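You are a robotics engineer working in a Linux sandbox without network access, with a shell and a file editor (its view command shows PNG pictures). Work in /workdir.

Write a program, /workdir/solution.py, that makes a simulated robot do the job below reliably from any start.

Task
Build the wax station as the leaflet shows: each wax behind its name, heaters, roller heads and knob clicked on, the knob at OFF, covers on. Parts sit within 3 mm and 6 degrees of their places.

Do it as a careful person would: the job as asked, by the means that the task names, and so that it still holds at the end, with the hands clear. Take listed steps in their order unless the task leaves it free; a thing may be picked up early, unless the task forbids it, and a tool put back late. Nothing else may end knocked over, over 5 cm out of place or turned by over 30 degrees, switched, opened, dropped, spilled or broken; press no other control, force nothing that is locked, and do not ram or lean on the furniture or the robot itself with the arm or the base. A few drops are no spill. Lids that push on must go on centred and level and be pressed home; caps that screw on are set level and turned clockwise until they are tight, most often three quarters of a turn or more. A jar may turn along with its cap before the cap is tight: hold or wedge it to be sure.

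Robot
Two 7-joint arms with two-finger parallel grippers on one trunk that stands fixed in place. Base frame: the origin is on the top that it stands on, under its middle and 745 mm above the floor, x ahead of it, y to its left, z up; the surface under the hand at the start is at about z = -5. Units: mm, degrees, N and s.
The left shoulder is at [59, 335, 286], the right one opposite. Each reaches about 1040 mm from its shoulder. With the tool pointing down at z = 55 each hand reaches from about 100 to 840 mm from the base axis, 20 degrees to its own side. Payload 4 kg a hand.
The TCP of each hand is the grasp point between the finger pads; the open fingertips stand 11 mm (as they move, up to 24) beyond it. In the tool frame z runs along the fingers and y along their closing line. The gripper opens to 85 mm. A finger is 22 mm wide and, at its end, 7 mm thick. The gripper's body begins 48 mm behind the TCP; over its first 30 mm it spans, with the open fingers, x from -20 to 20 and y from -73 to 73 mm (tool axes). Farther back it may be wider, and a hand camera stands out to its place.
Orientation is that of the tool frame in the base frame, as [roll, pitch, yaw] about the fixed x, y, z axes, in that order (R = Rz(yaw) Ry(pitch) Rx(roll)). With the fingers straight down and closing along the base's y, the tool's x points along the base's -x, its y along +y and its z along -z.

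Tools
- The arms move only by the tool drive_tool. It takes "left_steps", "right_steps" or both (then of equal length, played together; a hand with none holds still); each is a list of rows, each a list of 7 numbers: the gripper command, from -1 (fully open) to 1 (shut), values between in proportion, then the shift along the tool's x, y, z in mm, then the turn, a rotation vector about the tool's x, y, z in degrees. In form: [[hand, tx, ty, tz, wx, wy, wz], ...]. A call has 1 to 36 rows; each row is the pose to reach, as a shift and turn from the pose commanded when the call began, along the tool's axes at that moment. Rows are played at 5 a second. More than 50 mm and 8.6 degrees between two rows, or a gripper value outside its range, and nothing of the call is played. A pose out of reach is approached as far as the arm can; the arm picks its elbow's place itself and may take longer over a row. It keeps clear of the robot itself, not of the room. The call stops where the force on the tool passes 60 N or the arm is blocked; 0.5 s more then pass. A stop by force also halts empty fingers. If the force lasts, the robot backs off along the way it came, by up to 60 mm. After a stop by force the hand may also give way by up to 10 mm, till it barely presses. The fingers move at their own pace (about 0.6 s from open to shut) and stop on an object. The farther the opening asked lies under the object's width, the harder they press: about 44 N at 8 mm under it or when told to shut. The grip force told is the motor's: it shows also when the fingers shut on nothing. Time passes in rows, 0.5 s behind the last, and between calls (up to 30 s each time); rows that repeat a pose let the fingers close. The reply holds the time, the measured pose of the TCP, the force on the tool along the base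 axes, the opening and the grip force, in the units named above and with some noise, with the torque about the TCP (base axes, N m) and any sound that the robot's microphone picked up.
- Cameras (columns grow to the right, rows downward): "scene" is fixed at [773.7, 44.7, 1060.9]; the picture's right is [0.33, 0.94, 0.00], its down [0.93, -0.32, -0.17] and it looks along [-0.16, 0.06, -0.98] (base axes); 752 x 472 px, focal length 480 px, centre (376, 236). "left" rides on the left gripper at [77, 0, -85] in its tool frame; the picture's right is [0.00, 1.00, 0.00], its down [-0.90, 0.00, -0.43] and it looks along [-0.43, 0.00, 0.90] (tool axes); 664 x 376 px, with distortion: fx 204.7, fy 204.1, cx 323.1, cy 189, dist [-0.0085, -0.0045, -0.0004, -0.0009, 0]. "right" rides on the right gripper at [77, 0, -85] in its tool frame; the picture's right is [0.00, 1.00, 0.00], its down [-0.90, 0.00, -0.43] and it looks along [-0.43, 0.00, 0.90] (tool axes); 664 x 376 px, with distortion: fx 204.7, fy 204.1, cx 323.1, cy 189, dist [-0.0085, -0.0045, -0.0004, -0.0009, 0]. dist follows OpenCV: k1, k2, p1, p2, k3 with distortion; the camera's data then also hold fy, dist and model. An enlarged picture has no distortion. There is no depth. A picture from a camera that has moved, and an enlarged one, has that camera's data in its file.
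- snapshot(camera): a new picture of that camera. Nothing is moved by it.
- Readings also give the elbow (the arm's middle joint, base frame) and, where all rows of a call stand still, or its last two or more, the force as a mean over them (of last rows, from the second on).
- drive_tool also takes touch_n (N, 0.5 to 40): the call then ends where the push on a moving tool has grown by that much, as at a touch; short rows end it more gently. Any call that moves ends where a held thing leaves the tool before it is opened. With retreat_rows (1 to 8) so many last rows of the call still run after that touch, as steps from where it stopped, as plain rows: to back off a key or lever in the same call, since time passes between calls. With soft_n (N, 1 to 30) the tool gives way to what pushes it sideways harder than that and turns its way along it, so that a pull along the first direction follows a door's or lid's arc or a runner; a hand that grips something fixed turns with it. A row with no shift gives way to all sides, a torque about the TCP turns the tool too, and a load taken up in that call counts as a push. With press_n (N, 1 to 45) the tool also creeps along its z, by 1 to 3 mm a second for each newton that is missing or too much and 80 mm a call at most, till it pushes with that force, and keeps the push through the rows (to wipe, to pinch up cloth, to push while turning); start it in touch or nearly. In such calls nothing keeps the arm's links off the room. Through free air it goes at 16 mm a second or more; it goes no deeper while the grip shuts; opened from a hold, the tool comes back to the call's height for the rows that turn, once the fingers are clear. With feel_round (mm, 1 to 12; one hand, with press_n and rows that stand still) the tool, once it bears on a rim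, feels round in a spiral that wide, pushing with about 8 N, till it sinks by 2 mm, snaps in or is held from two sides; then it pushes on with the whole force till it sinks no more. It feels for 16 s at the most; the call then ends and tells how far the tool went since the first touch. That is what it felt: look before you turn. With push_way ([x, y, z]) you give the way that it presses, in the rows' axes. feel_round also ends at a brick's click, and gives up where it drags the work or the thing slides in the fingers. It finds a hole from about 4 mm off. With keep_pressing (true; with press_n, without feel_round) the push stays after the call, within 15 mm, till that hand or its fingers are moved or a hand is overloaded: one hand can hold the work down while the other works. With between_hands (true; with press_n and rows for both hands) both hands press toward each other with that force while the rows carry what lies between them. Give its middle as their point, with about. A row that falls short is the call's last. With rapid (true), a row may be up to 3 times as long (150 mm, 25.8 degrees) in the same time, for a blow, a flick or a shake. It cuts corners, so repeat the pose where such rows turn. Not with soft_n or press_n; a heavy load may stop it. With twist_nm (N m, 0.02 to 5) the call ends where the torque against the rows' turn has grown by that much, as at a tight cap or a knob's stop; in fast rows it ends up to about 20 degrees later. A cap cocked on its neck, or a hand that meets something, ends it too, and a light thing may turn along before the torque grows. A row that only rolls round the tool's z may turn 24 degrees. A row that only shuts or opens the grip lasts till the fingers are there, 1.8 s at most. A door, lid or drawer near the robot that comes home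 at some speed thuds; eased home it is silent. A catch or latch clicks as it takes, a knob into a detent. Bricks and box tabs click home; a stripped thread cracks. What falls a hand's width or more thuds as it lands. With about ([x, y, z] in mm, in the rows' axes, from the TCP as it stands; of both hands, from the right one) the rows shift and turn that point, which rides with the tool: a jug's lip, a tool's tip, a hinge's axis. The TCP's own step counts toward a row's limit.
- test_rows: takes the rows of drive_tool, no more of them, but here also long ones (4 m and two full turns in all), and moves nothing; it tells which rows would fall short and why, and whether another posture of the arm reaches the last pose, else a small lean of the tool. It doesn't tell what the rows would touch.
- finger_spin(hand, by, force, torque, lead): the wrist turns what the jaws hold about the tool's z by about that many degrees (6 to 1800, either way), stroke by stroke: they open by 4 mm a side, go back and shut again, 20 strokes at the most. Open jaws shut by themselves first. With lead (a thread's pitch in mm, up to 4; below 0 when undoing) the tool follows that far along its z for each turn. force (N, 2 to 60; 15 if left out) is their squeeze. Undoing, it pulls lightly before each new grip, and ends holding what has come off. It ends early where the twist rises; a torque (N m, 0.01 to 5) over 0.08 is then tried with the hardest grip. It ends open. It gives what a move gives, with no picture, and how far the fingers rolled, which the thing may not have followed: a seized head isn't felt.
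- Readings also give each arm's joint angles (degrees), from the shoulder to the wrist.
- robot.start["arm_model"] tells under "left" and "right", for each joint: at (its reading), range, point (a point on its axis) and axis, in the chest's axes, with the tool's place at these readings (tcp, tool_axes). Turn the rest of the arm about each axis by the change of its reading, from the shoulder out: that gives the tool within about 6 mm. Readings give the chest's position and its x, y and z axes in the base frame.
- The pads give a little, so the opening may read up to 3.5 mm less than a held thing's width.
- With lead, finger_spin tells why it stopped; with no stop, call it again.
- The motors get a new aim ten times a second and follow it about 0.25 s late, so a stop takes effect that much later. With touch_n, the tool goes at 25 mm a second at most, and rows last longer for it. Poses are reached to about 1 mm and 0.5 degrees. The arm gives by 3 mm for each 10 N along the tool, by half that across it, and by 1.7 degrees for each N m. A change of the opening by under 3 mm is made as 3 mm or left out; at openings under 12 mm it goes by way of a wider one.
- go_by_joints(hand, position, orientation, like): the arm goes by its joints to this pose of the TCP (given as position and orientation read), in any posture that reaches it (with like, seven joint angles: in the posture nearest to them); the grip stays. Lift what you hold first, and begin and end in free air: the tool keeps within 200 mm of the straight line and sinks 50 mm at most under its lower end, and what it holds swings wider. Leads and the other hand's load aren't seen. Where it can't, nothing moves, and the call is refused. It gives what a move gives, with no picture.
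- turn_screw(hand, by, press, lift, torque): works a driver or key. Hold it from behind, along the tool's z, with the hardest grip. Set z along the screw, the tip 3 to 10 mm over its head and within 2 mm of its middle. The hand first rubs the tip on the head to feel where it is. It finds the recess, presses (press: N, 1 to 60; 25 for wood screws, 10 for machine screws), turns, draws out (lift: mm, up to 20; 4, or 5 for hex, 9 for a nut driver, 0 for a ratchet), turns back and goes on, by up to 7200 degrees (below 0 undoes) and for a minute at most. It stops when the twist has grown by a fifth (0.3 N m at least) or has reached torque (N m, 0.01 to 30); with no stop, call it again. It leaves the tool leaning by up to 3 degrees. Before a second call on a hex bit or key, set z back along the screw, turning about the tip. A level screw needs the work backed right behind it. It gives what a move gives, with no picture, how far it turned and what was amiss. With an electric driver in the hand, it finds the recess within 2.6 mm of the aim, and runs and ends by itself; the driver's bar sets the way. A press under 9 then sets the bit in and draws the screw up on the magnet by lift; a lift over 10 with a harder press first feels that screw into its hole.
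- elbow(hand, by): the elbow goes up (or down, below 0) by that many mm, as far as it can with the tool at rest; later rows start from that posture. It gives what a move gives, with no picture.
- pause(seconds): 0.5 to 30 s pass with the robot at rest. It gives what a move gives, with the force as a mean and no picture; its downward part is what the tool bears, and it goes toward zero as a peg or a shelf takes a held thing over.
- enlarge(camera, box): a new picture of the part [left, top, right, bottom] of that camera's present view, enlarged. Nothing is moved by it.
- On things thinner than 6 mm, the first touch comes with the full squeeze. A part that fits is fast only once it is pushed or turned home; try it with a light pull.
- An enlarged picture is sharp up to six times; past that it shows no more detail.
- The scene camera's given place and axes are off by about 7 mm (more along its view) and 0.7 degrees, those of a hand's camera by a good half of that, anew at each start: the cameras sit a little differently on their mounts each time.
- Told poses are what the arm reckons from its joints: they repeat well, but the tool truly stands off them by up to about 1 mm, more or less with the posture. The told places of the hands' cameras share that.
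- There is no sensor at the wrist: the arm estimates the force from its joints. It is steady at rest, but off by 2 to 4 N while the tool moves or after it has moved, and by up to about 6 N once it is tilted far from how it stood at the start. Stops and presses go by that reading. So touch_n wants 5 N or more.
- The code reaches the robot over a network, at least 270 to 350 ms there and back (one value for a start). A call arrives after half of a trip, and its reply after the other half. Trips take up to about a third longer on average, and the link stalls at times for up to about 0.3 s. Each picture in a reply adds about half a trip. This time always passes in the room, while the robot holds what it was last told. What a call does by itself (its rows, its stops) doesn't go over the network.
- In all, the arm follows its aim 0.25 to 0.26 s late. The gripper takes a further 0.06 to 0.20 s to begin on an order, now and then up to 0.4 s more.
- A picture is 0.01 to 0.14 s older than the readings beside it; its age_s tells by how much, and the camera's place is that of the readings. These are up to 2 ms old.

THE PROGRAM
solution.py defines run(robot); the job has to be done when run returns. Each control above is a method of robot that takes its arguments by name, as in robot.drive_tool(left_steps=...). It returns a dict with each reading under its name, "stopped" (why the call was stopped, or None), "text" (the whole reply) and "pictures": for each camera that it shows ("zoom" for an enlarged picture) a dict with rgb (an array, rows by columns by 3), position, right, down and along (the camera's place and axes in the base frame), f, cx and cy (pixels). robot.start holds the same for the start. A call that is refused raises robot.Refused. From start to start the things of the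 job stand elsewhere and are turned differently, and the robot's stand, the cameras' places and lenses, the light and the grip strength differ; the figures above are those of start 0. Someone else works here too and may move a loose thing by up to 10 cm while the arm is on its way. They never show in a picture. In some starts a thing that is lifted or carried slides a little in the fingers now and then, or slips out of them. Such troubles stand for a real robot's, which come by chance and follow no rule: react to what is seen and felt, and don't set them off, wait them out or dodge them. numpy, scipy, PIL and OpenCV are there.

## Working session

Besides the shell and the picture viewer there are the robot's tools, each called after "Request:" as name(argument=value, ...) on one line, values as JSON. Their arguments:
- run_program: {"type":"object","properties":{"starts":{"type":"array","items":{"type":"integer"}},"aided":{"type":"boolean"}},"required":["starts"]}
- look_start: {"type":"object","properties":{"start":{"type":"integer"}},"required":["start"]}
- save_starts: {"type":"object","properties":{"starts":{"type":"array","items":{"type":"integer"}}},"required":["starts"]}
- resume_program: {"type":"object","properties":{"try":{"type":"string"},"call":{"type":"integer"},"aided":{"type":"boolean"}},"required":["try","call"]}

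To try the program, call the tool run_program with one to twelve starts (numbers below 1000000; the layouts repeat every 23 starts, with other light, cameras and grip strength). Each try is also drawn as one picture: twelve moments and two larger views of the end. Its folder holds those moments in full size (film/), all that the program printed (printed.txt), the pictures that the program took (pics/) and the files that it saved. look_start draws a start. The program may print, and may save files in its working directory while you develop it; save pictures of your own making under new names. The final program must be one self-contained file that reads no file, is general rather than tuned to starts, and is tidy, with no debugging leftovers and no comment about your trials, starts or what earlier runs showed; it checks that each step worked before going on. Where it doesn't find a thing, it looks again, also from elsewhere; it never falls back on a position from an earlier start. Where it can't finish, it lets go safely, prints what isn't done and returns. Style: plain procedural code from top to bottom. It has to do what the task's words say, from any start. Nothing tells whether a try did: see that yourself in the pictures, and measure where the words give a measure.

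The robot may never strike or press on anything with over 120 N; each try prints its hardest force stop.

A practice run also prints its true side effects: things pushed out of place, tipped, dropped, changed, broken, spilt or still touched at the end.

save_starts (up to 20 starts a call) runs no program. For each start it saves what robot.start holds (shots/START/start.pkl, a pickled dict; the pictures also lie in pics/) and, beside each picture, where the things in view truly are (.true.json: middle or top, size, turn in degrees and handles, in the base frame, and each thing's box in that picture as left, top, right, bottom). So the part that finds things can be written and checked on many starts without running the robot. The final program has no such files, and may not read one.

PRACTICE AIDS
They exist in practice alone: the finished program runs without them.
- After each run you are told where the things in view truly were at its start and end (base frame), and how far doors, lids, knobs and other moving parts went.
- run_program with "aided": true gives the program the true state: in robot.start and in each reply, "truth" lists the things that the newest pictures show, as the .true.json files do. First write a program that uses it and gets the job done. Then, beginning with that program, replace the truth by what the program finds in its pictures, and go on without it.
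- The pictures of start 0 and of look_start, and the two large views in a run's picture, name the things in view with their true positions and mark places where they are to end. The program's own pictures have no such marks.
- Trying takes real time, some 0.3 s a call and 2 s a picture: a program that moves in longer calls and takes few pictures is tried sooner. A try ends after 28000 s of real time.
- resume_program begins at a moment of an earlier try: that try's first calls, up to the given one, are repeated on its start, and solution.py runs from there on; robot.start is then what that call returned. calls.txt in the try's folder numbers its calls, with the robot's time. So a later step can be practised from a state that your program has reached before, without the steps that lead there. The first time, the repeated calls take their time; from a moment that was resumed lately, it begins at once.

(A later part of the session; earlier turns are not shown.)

```bash
cd /workdir && cat src/00_head.py src/10_geometry.py src/20_shapes.py src/30_models.py
```

```text
"""Builds the roll-on wax station in the leaflet's order: knob, heaters, waxes, roller heads, covers."""

import functools
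import itertools

import cv2
import numpy as np
from numpy.linalg import inv, norm
from scipy.linalg import block_diag
from scipy.optimize import least_squares
from scipy.spatial import ConvexHull
from scipy.spatial.transform import Rotation


# ----------------------------------------------------------------------------------------------
# Geometry. A pose is a 4 x 4 matrix. A box is the pose of its middle with its half sizes in the
# unused last row, so that many boxes fit in one array.
# ----------------------------------------------------------------------------------------------

X, Y, Z = np.eye(3)
NO_BOXES = np.zeros((0, 4, 4))


def shift(x, y=None, z=None):
    pose = np.eye(4)
    pose[:3, 3] = x if y is None else (x, y, z)
    return pose


def turn(vector):
    pose = np.eye(4)
    pose[:3, :3] = cv2.Rodrigues(np.radians(np.asarray(vector, float)))[0]
    return pose


def turn_of(pose):
    return Rotation.from_matrix(pose[:3, :3]).as_rotvec(degrees=True)


def carry(pose, points):
    return np.asarray(points, float) @ pose[:3, :3].T + pose[:3, 3]


def nudged(pose, step):
    """The pose after a shift and a turn along its own axes."""
    return pose @ shift(step[:3]) @ turn(step[3:6])


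def step_between(first, second):
    change = inv(first) @ second
    return np.r_[change[:3, 3], turn_of(change)]


def wrapped(angle):
    return (angle + 180) % 360 - 180


def heading(vector):
    return np.degrees(np.arctan2(vector[1], vector[0]))


def angle_between(first, second):
    return np.degrees(np.arccos(np.clip(first @ second, -1, 1)))


def box(low, high, pose=np.eye(4)):
    result = pose @ shift((np.array(low, float) + high) / 2)
    result[3, :3] = np.abs(np.array(high, float) - low) / 2
    return result[None]


def placed(pose, boxes, grow=0.0):
    result = boxes.copy()
    result[:, :3] = pose[:3, :3] @ boxes[:, :3]
    result[:, :3, 3] += pose[:3, 3]
    result[:, 3, :3] += grow
    return result


def joined(boxes):
    return np.concatenate([NO_BOXES, *boxes])


def gaps(first, second):
    """For each box of the second set, its least gap to the first set (negative: overlap)."""
    apart = second[None, :, :3, 3] - first[:, None, :3, 3]
    result = norm(apart, axis=2) - norm(first[:, 3, :3], axis=1)[:, None] - norm(second[:, 3, :3], axis=1)
    i, j = np.nonzero(result < 30)
    a, b = first[i, :3, :3], second[j, :3, :3]
    own_a, own_b = a.transpose(0, 2, 1), b.transpose(0, 2, 1)
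    axes = np.concatenate([own_a, own_b, np.cross(own_a[:, :, None], own_b[:, None]).reshape(-1, 9, 3)], 1)
    length = norm(axes, axis=2)
    gap = (np.abs(axes @ apart[i, j][:, :, None]) - np.abs(axes @ a) @ first[i, 3, :3][:, :, None]
           - np.abs(axes @ b) @ second[j, 3, :3][:, :, None])[:, :, 0]
    result[i, j] = np.where(length > 0.01, gap / np.maximum(length, 0.01), -np.inf).max(1, initial=-np.inf)
    return result.min(0, initial=np.inf)


def least_gap(first, second):
    return gaps(first, second).min(initial=np.inf)


def ray_spans(origins, ways, boxes):
    """Where, in lengths of its way, each ray enters and leaves each box."""
    own_axes, half = boxes[:, :3, :3].transpose(0, 2, 1), boxes[:, 3, :3, None]
    start, way = own_axes @ (origins.T - boxes[:, :3, 3:]), own_axes @ ways.T + 1e-9
    middle, reach = -start / way, half / np.abs(way)
    return (middle - reach).max(1), (middle + reach).min(1)


def behind_boxes(points, eye, boxes):
    """Which of the points the boxes hide from the eye."""
    if len(points) == 0:
        return np.zeros(0, bool)
    middle = points.mean(0)
    sight = (middle - eye) / norm(middle - eye)
    aside = norm(np.cross(boxes[:, :3, 3] - eye, sight), axis=1) - norm(boxes[:, 3, :3], axis=1)
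    boxes = boxes[aside < norm(points - middle, axis=1).max()]
    if len(boxes) == 0:
        return np.zeros(len(points), bool)
    enter, leave = ray_spans(eye[None], points - eye, boxes)
    return ((enter < leave) & (enter < 1) & (enter > 0)).any(0)


def corners(boxes):
    signs = np.array(list(itertools.product((-1, 1), repeat=3)))
    return ((signs * boxes[:, None, 3, :3]) @ boxes[:, :3, :3].transpose(0, 2, 1) + boxes[:, None, :3, 3]).reshape(-1, 3)


def level_under(points, boxes):
    """For each point, the height of the highest box under or over it."""
    enter, leave = ray_spans(points * (1, 1, 0), Z[None], boxes)
    return np.where(enter < leave, leave, -np.inf).max(0, initial=-np.inf)


def swing_onto(first, second):
    """The least turn, as a rotation vector, that takes one direction onto another."""
    axis = np.cross(first, second)
    return (axis / norm(axis) if norm(axis) > 1e-9 else X) * angle_between(first, second)


def levelled(pose, level):
    """The pose, turned so that its z is that of the level."""
    return pose @ turn(swing_onto(Z, level[:3, 2] @ pose[:3, :3]))


# ----------------------------------------------------------------------------------------------
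# Shapes: convex solids and printed marks, turned into points along their edges.
# ----------------------------------------------------------------------------------------------

def ring(length, width, radius, z, x=0.0, y=0.0, steps=3):
    """The corners of a level rectangle with rounded corners."""
    points = []
    for quarter, (sx, sy) in enumerate(((1, 1), (-1, 1), (-1, -1), (1, -1))):
        for a in (quarter + np.linspace(0, 1, steps + 1 if radius else 1)) * np.pi / 2:
            points.append((x + sx * (length / 2 - radius) + radius * np.cos(a),
                           y + sy * (width / 2 - radius) + radius * np.sin(a), z))
    return np.array(points)


def disc(diameter, z, x=0.0, y=0.0, steps=6):
    return ring(diameter, diameter, diameter / 2, z, x, y, steps)


def block(length, width, radius, bottom, top, foot=0.0, shoulder=0.0, x=0.0, y=0.0):
    """Rings of a block whose lower and upper edges are rounded by foot and shoulder."""
    rings = []
    for a in np.radians([0, 30, 60, 90]):
        for r, z in ((foot, bottom + foot * (1 - np.cos(a))), (shoulder, top - shoulder * (1 - np.cos(a)))):
            inset = r * (1 - np.sin(a))
            rings.append(ring(length - 2 * inset, width - 2 * inset, radius - inset, z, x, y))
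    return rings


def on_both_faces(length, height, z, thickness):
    flat = ring(length, height, 0, 0)
    return [(np.c_[flat[:, 0], flat[:, 2] + side * thickness / 2, flat[:, 1] + z], side * Y) for side in (1, -1)]


def make_shape(solids, marks=(), screens=(), weights=(1, 1)):
    """Solids are stacks of rings; marks are outlines with their face's normal; screens only hide.

    The weights tell how clearly each solid's edges stand out.
    """
    edges = []
    hulls = [np.unique(ConvexHull(np.vstack(s)).equations.round(4), axis=0) for s in (*solids, *screens)]
    for rings, weight in zip(solids, weights):
        points = np.unique(np.vstack(rings).round(6), axis=0)
        hull = ConvexHull(points)
        for face, neighbours in enumerate(hull.neighbors):
            for corner, other in enumerate(neighbours):
                one, two = hull.equations[face, :3], hull.equations[other, :3]
                if face < other and one @ two < 0.9999:
                    edges.append((*points[np.delete(hull.simplices[face], corner)], one, two, 0.35 * (one @ two < 0.8), weight))
    for outline, normal in marks:
        edges += [(a, b, normal, normal, 1.0, 1.0) for a, b in zip(outline, np.roll(outline, 1, 0)) if norm(a - b) > 0.01]
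    return dict(edges=[np.array(column) for column in zip(*edges)], hulls=hulls, samples={})


def edge_samples(shape, spacing):
    if spacing not in shape["samples"]:
        start, end, one, two, sharp, weight = shape["edges"]
        length = norm(end - start, axis=1)
        count = np.ceil(length / spacing).astype(int)
        i = np.repeat(np.arange(len(count)), count)
        along = np.concatenate([(np.arange(n) + 0.5) / n for n in count])[:, None]
        shape["samples"][spacing] = (start[i] + along * (end - start)[i], ((end - start) / length[:, None])[i],
                                     one[i], two[i], sharp[i], (weight * length / count)[i])
    return shape["samples"][spacing]


def edges_seen(shape, eye, spacing):
    """Points, directions and lengths of the edge pieces that show from the eye; mere creases count less."""
    points, ways, one, two, sharp, length = edge_samples(shape, spacing)
    sight = (eye - points) / norm(eye - points, axis=1)[:, None]
    facing = np.sort([(one * sight).sum(1), (two * sight).sum(1)], axis=0)
    outline = (facing[0] <= 0) & (facing[1] > 0)
    weight = np.where(outline, 1.0, sharp * (facing[0] > 0) * (facing[1] > 0.2))
    keep = np.nonzero(weight)[0]
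    for hull in shape["hulls"] if len(shape["hulls"]) > 1 else []:
        rate = sight[keep] @ hull[:, :3].T + 1e-9
        reach = -(points[keep] @ hull[:, :3].T + hull[:, 3] + 0.1) / rate
        enter, leave = np.where(rate < 0, reach, 0).max(1, initial=0), np.where(rate > 0, reach, np.inf).min(1)
        keep = keep[(enter >= leave) | (enter == 0)]
    return points[keep], ways[keep], (length * weight)[keep]


# ----------------------------------------------------------------------------------------------
# The kit. A part's frame is at the middle of its foot, x along its length, z up. The dock's frame
# is on its plate amid the four pockets, x toward the knob, y toward the word OFF.
# ----------------------------------------------------------------------------------------------

WAXES = ("honey", "rose", "aloe", "azure")
POCKETS = (-114.0, -38.0, 38.0, 114.0)
SHAFT = (166.0, -8.0)
LABEL_Y = -39.0
DOCK_HEIGHT = 20.0
MAT_HEIGHT = 8.0
SIZES = dict(knob=(30, 30, 20), heater=(64, 38, 85), wax=(50, 24, 113), head=(49, 23, 23), cover=(58, 32, 62))
COLOURS = dict(honey=(38, 12, 0.55), rose=(350, 16, 0.22), aloe=(102, 25, 0.3), azure=(215, 25, 0.25),
               purple=(320, 28, 0.12), teal=(178, 16, 0.3))  # hue, its range, least saturation
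LEAFLET_LEAN = turn([-29.3, 0, 0])

ROLLER = [np.c_[np.full(13, x), r * np.cos(np.linspace(0, np.pi, 13)), 18 + r * np.sin(np.linspace(0, np.pi, 13))]
          for x, r in ((-21.3, 4), (-20.3, 5), (20.3, 5), (21.3, 4))]
SHAPES = dict(
    dock=make_shape(
        [block(360, 90, 4, -18, 0, 4, 4, 18, -10)],
        [(ring(65, 39, 0, 12, x), Z) for x in POCKETS]
        + [(ring(56, 18, 0, 0.4, x, LABEL_Y), Z) for x in POCKETS]
        + [(disc(4, 0.3, x + side, 0, 3), Z) for x in POCKETS for side in (-8, 8)]
        + [(ring(4.1, 2.1, 0, 10, *SHAFT), Z)],
        [block(74, 48, 0, -1, 12, x=x) for x in POCKETS]),
    knob=make_shape([[disc(30, 0), disc(30, 3.8), disc(26, 6)],
                     [disc(26, 6), disc(24.3, 18.4), disc(23.6, 19.4), disc(22.4, 19.9), disc(21, 20)]],
                    [(ring(2, 9.3, 0, 20.3, 0, 5.6), Z)]),
    heater=make_shape([block(64, 38, 6, 0, 85, 2.2, 1.4)],
                      [(ring(51.1, 25.1, 0, 85), Z)] + on_both_faces(40, 6, 63, 38.4) + on_both_faces(6, 6, 27, 38.4)),
    wax=make_shape([block(50, 24, 4, 0, 105, 3), block(34, 13, 2, 105, 113, 0, 1.8)],
                   on_both_faces(38, 22, 90, 24.6) + on_both_faces(38, 26, 44, 24.6)),
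    head=make_shape([[ring(49, 23, 4, 0), ring(49, 23, 4, 12), ring(47.2, 16, 3.2, 17)], ROLLER], weights=(1, 0.4)),
    cover=make_shape([[ring(58.2, 31.7, 4, z) for z in (-0.5, 60.5)]], [(ring(58.2, 31.7, 4, 60.5), Z)]),
    mat=make_shape([block(778, 278, 0, 0, MAT_HEIGHT)]),
    tray=make_shape([[ring(200, 274, 18, 0), ring(226, 296, 18, 102)]]),
    leaflet=make_shape([[carry(LEAFLET_LEAN, ring(420, 1, 0, z)) for z in (0, 299)]]))
BOXES = dict(
    dock=joined([box((-162, -55, -DOCK_HEIGHT), (198, 35, 0)), box((-3, -2, 0), (3, 2, 10), shift(*SHAFT, 0))]
                + [box((-151, side * 19.5, 0), (151, side * 23.5, 12)) for side in (1, -1)]
                + [box((x + side * 32.5, -20, 0), (x + side * 37, 20, 12)) for x in POCKETS for side in (1, -1)]),
    knob=joined([box((-14.5, -6, 0), (14.5, 6, 20), turn([0, 0, yaw])) for yaw in (0, 45, 90, 135)]),
    heater=box((-32, -19, 0), (32, 19, 85)),
    wax=joined([box((-25, -12, 0), (25, 12, 105)), box((-17, -6.5, 105), (17, 6.5, 113))]),
    head=joined([box((-24.5, -11.5, 0), (24.5, 11.5, 15)), box((-23, -7, 15), (23, 7, 23))]),
    cover=box((-29, -16, 0), (29, 16, 62)),
    mat=box((-390, -140, -20), (390, 140, MAT_HEIGHT)),
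    tray=joined([box((-110, -150, 0), (110, 150, 50)), box((-120, -162, 50), (120, 162, 106)),
                 box((-85, -110, 0), (85, 110, 135))]),
    leaflet=joined([box((-214, -4, 0), (214, 12, 303), LEAFLET_LEAN), box((-214, 30, 0), (214, 175, 30)),
                    box((-190, 100, 0), (190, 175, 170))]))
```

```bash
cd /workdir && cat src/40_fit.py src/50_body.py src/60_robot.py
```

```text
# ----------------------------------------------------------------------------------------------
# Pictures, and fitting a shape's edges to them.
# ----------------------------------------------------------------------------------------------

def told_camera(picture):
    pose = shift(picture["position"])
    axes = np.array([picture["right"], picture["down"], picture["along"]]).T
    pose[:3, :3] = Rotation.from_matrix(axes).as_matrix()
    return pose


def make_view(picture, correction=np.eye(4), blockers=NO_BOXES):
    """A picture with its camera and its colour gradients. Blockers are the robot's own parts in it."""
    rgb = np.ascontiguousarray(picture["rgb"])
    smooth = cv2.GaussianBlur(rgb.astype(np.float32), (0, 0), 0.8)
    return dict(rgb=rgb, told=told_camera(picture), pose=told_camera(picture) @ correction,
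                f=picture["f"], centre=np.array([picture["cx"], picture["cy"]]) - 0.5, blockers=blockers,
                gx=cv2.Sobel(smooth, cv2.CV_32F, 1, 0, scale=0.125),
                gy=cv2.Sobel(smooth, cv2.CV_32F, 0, 1, scale=0.125))


def project(view, points):
    local = (points - view["pose"][:3, 3]) @ view["pose"][:3, :3]
    depth = np.maximum(local[..., 2], 1.0)
    return local[..., :2] / depth[..., None] * view["f"] + view["centre"], depth


def on_level(view, pixels, z):
    """Where the rays of these pixels meet the level z."""
    flat = (np.asarray(pixels, float) - view["centre"]) / view["f"]
    rays = flat @ view["pose"][:3, :2].T + view["pose"][:3, 2]
    eye = view["pose"][:3, 3]
    return eye + rays * ((z - eye[2]) / np.minimum(rays[..., 2], -1e-3))[..., None]


def in_picture(view, pixels, border=2):
    rows, columns = view["rgb"].shape[:2]
    return ((pixels > border) & (pixels < np.array([columns, rows]) - 1 - border)).all(-1)


def sampled(image, pixels):
    """The image's values at a two-dimensional array of pixel places."""
    return cv2.remap(image, pixels.astype(np.float32), None, cv2.INTER_LINEAR)


def outline_in(view, shape, pose, blockers):
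    """The visible edge pieces: own points, pixels, pixel normals, pixels per mm, seen lengths."""
    eye = view["pose"][:3, 3]
    spacing = float(2 ** np.clip(np.round(np.log2(5 * norm(pose[:3, 3] - eye) / view["f"])), 0, 2))
    own, ways, length = edges_seen(shape, carry(inv(pose), eye), spacing)
    points = carry(pose, own)
    pixels, depth = project(view, points)
    along = project(view, carry(pose, own + ways))[0] - pixels
    seen, scale = norm(along, axis=1) + 1e-9, view["f"] / depth
    keep = in_picture(view, pixels) & (seen > 0.15 * scale)
    keep[keep] = ~behind_boxes(points[keep], eye, joined([blockers, view["blockers"]]))
    normals = along[:, ::-1] * (1, -1) / seen[:, None]
    return own[keep], pixels[keep], normals[keep], scale[keep], (length * np.minimum(seen / scale, 1))[keep]


def match_edges(view, shape, pose, reach, blockers):
    """Looks up to reach mm to both sides of each edge piece for the picture's edge."""
    own, pixels, normals, scale, length = outline_in(view, shape, pose, blockers)
    if len(own) < 4:
        return None
    window = np.maximum(reach * scale, 2.0)
    offsets = np.arange(-np.ceil(min(window.max(), 60)) - 1, np.ceil(min(window.max(), 60)) + 1.5)
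    places = pixels[:, None] + normals[:, None] * offsets[:, None]
    gx, gy = sampled(view["gx"], places), sampled(view["gy"], places)
    nx, ny = normals[:, 0, None, None], normals[:, 1, None, None]
    across, along = norm(gx * nx + gy * ny, axis=2), norm(gy * nx - gx * ny, axis=2)
    middle, before, after = across[:, 1:-1], across[:, :-2], across[:, 2:]
    strength = np.maximum(middle - 2 * along[:, 1:-1] - 0.7, 0) * (middle >= before) * (middle > after)
    merit = strength / (strength + 8) * np.exp(-(offsets[1:-1] / window[:, None]) ** 2)
    best = np.arange(len(own)), merit.argmax(1)
    bend = np.minimum(before[best] + after[best] - 2 * middle[best], -1e-6)
    found = offsets[1:-1][best[1]] + np.clip((before[best] - after[best]) / (2 * bend), -0.5, 0.5)
    return dict(own=own, normals=normals, goal=pixels + normals * found[:, None], scale=scale, length=length,
                sure=strength[best] / (strength[best] + 3))


def edge_misses(view, match, pose):
    """How far, in mm, each matched edge lies from where the pose puts it."""
    return ((match["goal"] - project(view, carry(pose, match["own"]))[0]) * match["normals"]).sum(1) / match["scale"]


def fit(views, shape, guess, spread, reach, blockers=NO_BOXES, axes=None, slack=0.4, start=None):
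    """Moves the shape till its edges lie on those in the views.

    Spread tells how far the guess may be off, along and about the given axes (mm, degrees);
    slack is how far each camera may be off. Gives the pose and the share of edges found.
    """
    pose = guess if start is None else start
    own_axes = np.kron(np.eye(2), (np.eye(3) if axes is None else axes[:3, :3].T) @ guess[:3, :3])
    prior = own_axes.T @ np.diag(1 / np.square(np.array(spread, float))) @ own_axes
    drift = np.zeros((len(views), 3))
    matches = []
    for window in np.r_[np.geomspace(reach, 0.5, max(2, int(np.log(reach / 0.5) / 0.4) + 1)), 0.5]:
        matches = [match_edges(v, shape, shift(d) @ pose, window, blockers) for v, d in zip(views, drift)]
        for width in (0.6, 0.4, 0.3):
            matrix = block_diag(prior, np.eye(drift.size) / slack ** 2)
            pull = -matrix @ np.r_[step_between(guess, pose), drift.ravel()]
            for k, (view, match) in enumerate(zip(views, matches)):
                if match is None:
                    continue
                here = shift(drift[k]) @ pose
                miss = edge_misses(view, match, here)
                flat = (match["goal"] - view["centre"]) / view["f"]
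                push = np.c_[match["normals"], -(match["normals"] * flat).sum(1)] @ view["pose"][:3, :3].T
                slope = np.zeros((len(miss), len(pull)))
                slope[:, :3] = push @ pose[:3, :3]
                slope[:, 3:6] = np.radians(np.cross(match["own"], slope[:, :3]))
                slope[:, 6 + 3 * k:9 + 3 * k] = push
                tolerance = width * np.maximum(window, 2 / match["scale"])
                weight = (match["sure"] * match["length"] / 10 / (0.01 + (0.4 / match["scale"]) ** 2)
                          / (1 + (miss / tolerance) ** 2) ** 2)
                matrix += slope.T @ (slope * weight[:, None])
                pull += slope.T @ (miss * weight)
            step = np.linalg.solve(matrix, pull)
            pose, drift = nudged(pose, step), drift + step[6:].reshape(-1, 3)
    found = total = 0.0
    for view, match, d in zip(views, matches, drift):
        if match is not None:
            close = np.abs(edge_misses(view, match, shift(d) @ pose)) < np.maximum(0.4, 1.0 / match["scale"])
            found += (match["length"] * close * np.minimum(2 * match["sure"], 1)).sum()
            total += match["length"].sum()
    return pose, found / max(total, 40)


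def edge_distances(view):
    """For twelve edge directions, each pixel's distance to such an edge, in quarter pixels."""
    if "distances" not in view:
        gx, gy = view["gx"], view["gy"]
        edge = cv2.Canny((gx * 16).astype(np.int16), (gy * 16).astype(np.int16), 30, 55, L2gradient=True) > 0
        double = np.degrees(np.arctan2(2 * (gx * gy).sum(2), (gx * gx - gy * gy).sum(2)))
        maps = [cv2.distanceTransform(np.uint8(~(edge & (np.abs(wrapped(double - 30 * k)) < 32))), cv2.DIST_L2, 3)
                for k in range(12)]
        view["distances"] = np.uint8(np.minimum(maps, 63) * 4)
    return view["distances"]


def edge_scores(views, shape, pose, moves, blur, blockers=NO_BOXES, least=40):
    """For each move of the pose, the share of the shape's edges within about blur mm of a seen edge."""
    found, total = np.zeros(len(moves)), 0.0
    for view in views:
        own, _, normals, scale, length = outline_in(view, shape, pose, blockers)
        every = slice(None, None, len(own) // 150 + 1)
        own, normals, scale, length = own[every], normals[every], scale[every], length[every] * every.step
        distances = edge_distances(view)
        direction = np.round(np.degrees(np.arctan2(normals[:, 1], normals[:, 0])) / 15).astype(int) % 12
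        pixels = np.round(project(view, carry(pose, own) + moves[:, None])[0]).astype(int)
        pixels = np.clip(pixels, 0, np.array(distances.shape[:0:-1]) - 1)
        distance = distances[direction, pixels[..., 1], pixels[..., 0]] / (4 * np.maximum(blur * scale, 1.5))
        found += (1 / (1 + distance * distance)) @ length
        total += length.sum()
    return found / max(total, least)


def grid(reach, step):
    return np.array(list(itertools.product(*[np.arange(-(r // s), r // s + 1) * s for r, s in zip(reach, step)])), float)


def search(views, shape, guess, reach, swing, step, blockers=NO_BOXES):
    """The best pose within reach (mm along its own axes) and swing (degrees of yaw) of the guess, and its score."""
    moves = grid(reach, (step, step, 2 * step)) @ guess[:3, :3].T
    notch = np.degrees(step / norm(shape["edges"][0][:, :2], axis=1).max())
    best = guess, -1.0
    for yaw in grid([swing], [notch])[:, 0]:
        pose = guess @ turn([0, 0, yaw])
        scores = edge_scores(views, shape, pose, moves, 0.7 * step, blockers)
        if scores.max() > best[1]:
            best = shift(moves[scores.argmax()]) @ pose, scores.max()
    return best


def colour_distances(view, colour):
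    """Each pixel's distance to the nearest pixel of that colour."""
    if colour not in view:
        smooth = cv2.GaussianBlur(view["rgb"].astype(np.float32) / 255, (0, 0), 1.0)
        hue, saturation, value = cv2.split(cv2.cvtColor(smooth, cv2.COLOR_RGB2HSV))
        if colour == "white":
            mask = (saturation < 0.2) & (value > 0.3) & (smooth[..., 1] ** 2 < 1.17 * smooth[..., 0] * smooth[..., 2])
        else:
            middle, reach, least = COLOURS[colour]
            mask = (np.abs(wrapped(hue - middle)) < reach) & (saturation > least) & (value > 0.12)
        view[colour] = cv2.distanceTransform(cv2.medianBlur(np.uint8(~mask), 3), cv2.DIST_L2, 3).clip(0, 255).astype(np.uint8)
    return view[colour]


def colour_votes(views, colour, points, within, blockers=None, beyond=1.0):
    """For each point, how many views show that colour within so many mm of it, and how many show the point.

    A view abstains where a blocker lies on its ray, up to beyond times the point's distance.
    """
    votes, voters = np.zeros(len(points)), np.zeros(len(points))
    for view in views:
        pixels, depth = project(view, points)
        seen = np.nonzero(in_picture(view, pixels))[0]
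        if blockers is not None:
            eye = view["pose"][:3, 3]
            seen = seen[~behind_boxes(eye + beyond * (points[seen] - eye), eye, joined([blockers, view["blockers"]]))]
        columns, rows = np.round(pixels[seen]).astype(int).T
        votes[seen] += colour_distances(view, colour)[rows, columns] <= within * view["f"] / depth[seen]
        voters[seen] += 1
    return votes, voters


def best_views(views, point, count, blockers):
    """The views that show the point's surroundings large, free, and from different sides."""
    probes = point + np.r_[[(0, 0, 0)], ring(44, 44, 0, 12)]
    merits, sights, chosen = [], [], []
    for view in views:
        eye = view["pose"][:3, 3]
        pixels, depth = project(view, probes)
        free = in_picture(view, pixels) & ~behind_boxes(probes, eye, joined([blockers, view["blockers"]]))
        merits.append(free.mean() ** 2 * min(view["f"] / depth[0], 1.5))
        sights.append((point - eye) / norm(point - eye))
    merits = np.array(merits)
    while len(chosen) < count and merits.max(initial=0) > 0.02:
        best = merits.argmax()
        chosen.append(views[best])
        merits *= np.clip(norm(np.array(sights) - sights[best], axis=1) / 0.4, 0.3, 1)
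        merits[best] = 0
    return chosen


# ----------------------------------------------------------------------------------------------
# The robot's body: where its links are, and what it can reach.
# ----------------------------------------------------------------------------------------------

HANDS = ("left", "right")
OTHER = dict(left="right", right="left")
SHOULDERS = dict(left=np.array([60.0, 330.0, 286.0]), right=np.array([60.0, -330.0, 286.0]))
UPPER_ARM, FOREARM, WRIST_TO_TCP = 420.8, 314.3, 309.5
FINGERS_DOWN = np.diag([-1.0, 1.0, -1.0, 1.0])
CAMERA_MOUNT = shift(77, 0, -85) @ turn([0, -25.5, 0]) @ turn([0, 0, 90])
TRUNK = joined([box((-50, -50, 0), (50, 50, 1100))]
               + [box((-58, -58, -300), (58, 58, 60), shift(shoulder)) for shoulder in SHOULDERS.values()])


def tool_at(position, yaw, lean=(0, 0, 0)):
    return shift(position) @ turn(lean) @ turn([0, 0, yaw]) @ FINGERS_DOWN


def lean_and_yaw(hand, tool):
    """The tool's lean from straight down, and its yaw counted so that the last joint never wraps."""
    lean = swing_onto(-Z, tool[:3, 2])
    inward = heading(carry(tool, -WRIST_TO_TCP * Z) - SHOULDERS[hand]) + 180
    return lean, inward + wrapped(heading((turn(-lean) @ tool @ FINGERS_DOWN)[:3, 0]) - inward)


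def fingertip(width):
    """How far the fingertips stand beyond the TCP at this opening."""
    return np.sqrt(57.5 ** 2 - (width / 2 - 5.6) ** 2) - 33


def bar(start, end, half_x, half_y, overhang=0.0, side=X):
    """A box along the line from start to end."""
    pose = shift(start)
    length = norm(np.subtract(end, start))
    pose[:3, 2] = np.subtract(end, start) / length
    pose[:3, 1] = np.cross(pose[:3, 2], side) / norm(np.cross(pose[:3, 2], side))
    pose[:3, 0] = np.cross(pose[:3, 1], pose[:3, 2])
    return box((-half_x, -half_y, -overhang), (half_x, half_y, length + overhang), pose)


@functools.lru_cache(None)
def hand_boxes(width):
    """The hand in the tool frame; the two pads come first."""
    y, tip = width / 2, fingertip(width)
    knuckle = tip - 44.5
    boxes = [box((-11, s * y, tip - 37.5), (11, s * (y + 7.5), tip)) for s in (1, -1)]
    for s in (1, -1):
        boxes += [box((-8, s * (y + 5), knuckle), (8, s * (y + 14), tip - 17)),
                  box((-13.5, s * (y + 2), knuckle - 12), (13.5, s * (y + 31), knuckle + 3)),
                  bar((0, s * (y + 7.6), knuckle), (0, s * 13.2, -77.5), 19.5, 5.5, 5.5),
                  bar((0, s * (y + 25.6), knuckle - 6.5), (0, s * 62, -104 + 1.6 * tip), 13.5, 7, 6)]
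    boxes += [box((-20, -68, -92), (20, 68, -63)),
              box((-38, -26, -150), (38, 26, -72)), box((-26, -44, -150), (26, 44, -72)),
              box((30, -24, -135), (101, 24, -74)),
              box((-46, -30, -350), (46, 30, -150)), box((-30, -46, -350), (30, 46, -150)),
              box((30, -48, -200), (85, 48, -145))]
    return joined(boxes)


def arm_boxes(shoulder, elbow, wrist):
    across = np.cross(elbow - shoulder, wrist - elbow)
    return joined([bar(shoulder, elbow, 52, 44, 40, across), bar(elbow, wrist, 52, 42, 40, across)])


def robot_boxes(reading, hand):
    tool = tool_pose(reading, hand)
    return joined([placed(tool, hand_boxes(round(reading[hand + "_width"]))),
                   arm_boxes(SHOULDERS[hand], np.array(reading[hand + "_elbow"]), carry(tool, -WRIST_TO_TCP * Z))])


def tool_pose(reading, hand):
    pose = shift(reading[hand + "_position"])
    pose[:3, :3] = Rotation.from_euler("xyz", reading[hand + "_orientation"], degrees=True).as_matrix()
    return pose


def posture(hand, tool):
    """With the elbow up: the degrees left to the nearest joint limit or singular posture, the links, the joints."""
    shoulder, wrist = SHOULDERS[hand], tool[:3, 3] - WRIST_TO_TCP * tool[:3, 2]
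    span = norm(wrist - shoulder)
    if not 260 < span < 730 or norm((wrist - shoulder)[:2]) < 150:
        return -1.0, None, None
    out = (wrist - shoulder) / span
    up = (Z - out * out[2]) / norm(Z - out * out[2])
    along = (UPPER_ARM ** 2 - FOREARM ** 2 + span ** 2) / (2 * span)
    elbow = shoulder + along * out + np.sqrt(UPPER_ARM ** 2 - along ** 2) * up
    fore, across = (wrist - elbow) / FOREARM, np.array([out[1], -out[0], 0]) / norm(out[:2])
    local = np.array([np.cross(across, fore), across, fore]) @ tool[:3, :3]
    roll = heading(-local[:, 2])
    bend = np.degrees(np.arccos(np.clip(local[2, 2], -1, 1)))
    twist = wrapped(heading((local[0, 0] + local[1, 1], local[1, 0] - local[0, 1])) - roll)
    crook = angle_between((elbow - shoulder) / UPPER_ARM, fore)
    spare = min(125 - abs(roll), bend - 12, 115 - bend, 170 - abs(twist), crook - 14, 145 - crook,
                165 - abs(heading(out)))
    side, stoop = np.sign(shoulder[1]), 90 - np.degrees(np.arcsin(out[2]) + np.arccos(along / UPPER_ARM))
    return spare, (shoulder, elbow, wrist), np.array([-side * heading(out), stoop, 0, crook, side * roll, bend, side * twist])


# ----------------------------------------------------------------------------------------------
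# Driving the robot. A step that goes wrong raises RuntimeError; the main loop then recovers.
# ----------------------------------------------------------------------------------------------

ROW_MM, ROW_DEGREES = 34.0, 7.0
ROWS_PER_CALL, DEGREES_PER_CALL = 36, 135
GIVE_PER_NEWTON = np.array([0.0, 0.0, 0.38])
FULL_OPENING = 85.0


def call(job, control, **arguments):
    try:
        reply = getattr(job["robot"], control)(**arguments)
    except job["robot"].Refused as refusal:
        raise RuntimeError(f"{control} was refused: {refusal}") from refusal
    if "left_position" in reply:
        job["reading"] = reply
    job["clicks"] += any(sound in str(reply.get("heard")) for sound in ("snap", "click"))
    return reply


def tool_of(job, hand):
    return tool_pose(job["reading"], hand)


def force_on(job, hand):
    return np.array(job["reading"][hand + "_wrist_force"])


def opening_of(job, hand):
    return job["reading"][hand + "_width"]


def note_aim(job, hand, asked):
    """Rows count from the commanded pose, which is not told: it is reckoned along, and reset when far off."""
    force = force_on(job, hand)
    felt = shift(-force * GIVE_PER_NEWTON * (norm(force) > 8)) @ tool_of(job, hand)
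    miss = step_between(asked, felt)
    job["aim"][hand] = nudged(asked, miss * (0.25 if norm(miss[:3]) < 1.5 and norm(miss[3:]) < 0.8 else 1))


def drive(job, hand, poses, **options):
    """Plays the poses as rows. Tells whether a touch ended them."""
    grip = float(1 - 2 * job["opening"][hand] / FULL_OPENING)
    swing = sum(norm(step_between(a, b)[3:]) for a, b in zip(poses, poses[1:]))
    for chunk in np.array_split(np.array(poses), np.ceil(max(len(poses) / ROWS_PER_CALL, swing / DEGREES_PER_CALL))):
        rows = [[grip, *step_between(job["aim"][hand], pose).round(3).tolist()] for pose in chunk]
        stopped = call(job, "drive_tool", **{hand + "_steps": rows}, **options)["stopped"]
        note_aim(job, hand, chunk[-1])
        held = job["held"][hand]
        if held and ("left the tool" in str(stopped) or opening_of(job, hand) < 8):
            held["part"].update(state="lost", pose=tool_of(job, hand) @ held["in_tool"])
            job["held"][hand] = None
            raise RuntimeError(f"the {held['part']['name']} slipped out of the fingers")
        if "left the tool" in str(stopped):
            return False
        if stopped and not options:
            raise RuntimeError(stopped)
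        if stopped:
            return True
    return False


def rows_along(poses, pace=1.0):
    """Evenly spaced poses along a chain of poses, with shorter steps at both ends."""
    steps = np.array([step_between(a, b) for a, b in zip(poses, poses[1:])])
    cost = np.maximum(norm(steps[:, :3], axis=1) / ROW_MM, norm(steps[:, 3:], axis=1) / ROW_DEGREES) / pace + 1e-6
    strides = np.ones(int(np.ceil(cost.sum() + (cost.sum() > 0.4))))
    strides[[0, -1]] = 0.5
    marks = np.interp(strides.cumsum() / strides.sum() * cost.sum(), np.r_[0, cost.cumsum()], np.arange(len(poses)))
    whole = np.minimum(marks.astype(int), len(steps) - 1)
    return [nudged(poses[k], steps[k] * (mark - k)) for k, mark in zip(whole, marks)]


def glide(job, hand, goal, pace=0.5, **options):
    return drive(job, hand, rows_along([job["aim"][hand], goal], pace), **options)


def feel_along(job, hand, poses, force=7.0):
    """Goes slowly through the poses. Tells whether it met something first."""
    return drive(job, hand, rows_along([job["aim"][hand], *poses], 0.13), touch_n=force)


def set_opening(job, hand, width):
    width = float(np.clip(width, 0, FULL_OPENING))
    if width != job["opening"][hand]:
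        job["opening"][hand] = width
        drive(job, hand, [job["aim"][hand]] * 2)


def raise_elbow(job, hand):
    """Rows let the elbow drift aside. It is brought back on top in steps so short that the tool hardly sways."""
    tool = job["aim"][hand]
    orientation = Rotation.from_matrix(tool[:3, :3]).as_euler("xyz", degrees=True)
    for _ in range(8):
        joints, wanted = np.array(job["reading"][hand + "_joint angles"]), posture(hand, tool)[2]
        if wanted is None or abs(joints[2]) < 18:
            return
        like = joints + (wanted - joints) * min(1, 30 / abs(joints[2]))
        call(job, "go_by_joints", hand=hand, position=tool[:3, 3].tolist(), orientation=orientation.tolist(), like=like.tolist())
        note_aim(job, hand, tool)


def look(job, camera, point, radius):
    """An enlarged view of the ball of that radius round the point."""
    whole = job["cameras"][camera]
    pose = told_camera(whole) if camera == "scene" else tool_of(job, camera) @ CAMERA_MOUNT
    local = carry(inv(pose @ job["correction"][camera]), point)
    size = np.array(whole["rgb"].shape[1::-1])
    half = size / size[1] * np.clip(whole["f"] * radius / max(local[2], 30), size[1] / 12, size[1] * 0.45)
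    middle = np.clip(local[:2] / max(local[2], 30) * whole["f"] + (whole["cx"], whole["cy"]), half, size - half)
    reply = call(job, "enlarge", camera=camera, box=np.r_[middle - half, middle + half].astype(int).tolist())
    body = joined([robot_boxes(job["reading"], hand) for hand in HANDS])
    view = make_view(reply["pictures"]["zoom"], job["correction"][camera],
                     body[gaps(box((-1, -1, -1), (1, 1, 1), pose), body) > 2])
    view.update(camera=camera, tool=None if camera == "scene" else tool_of(job, camera))
    return view
```

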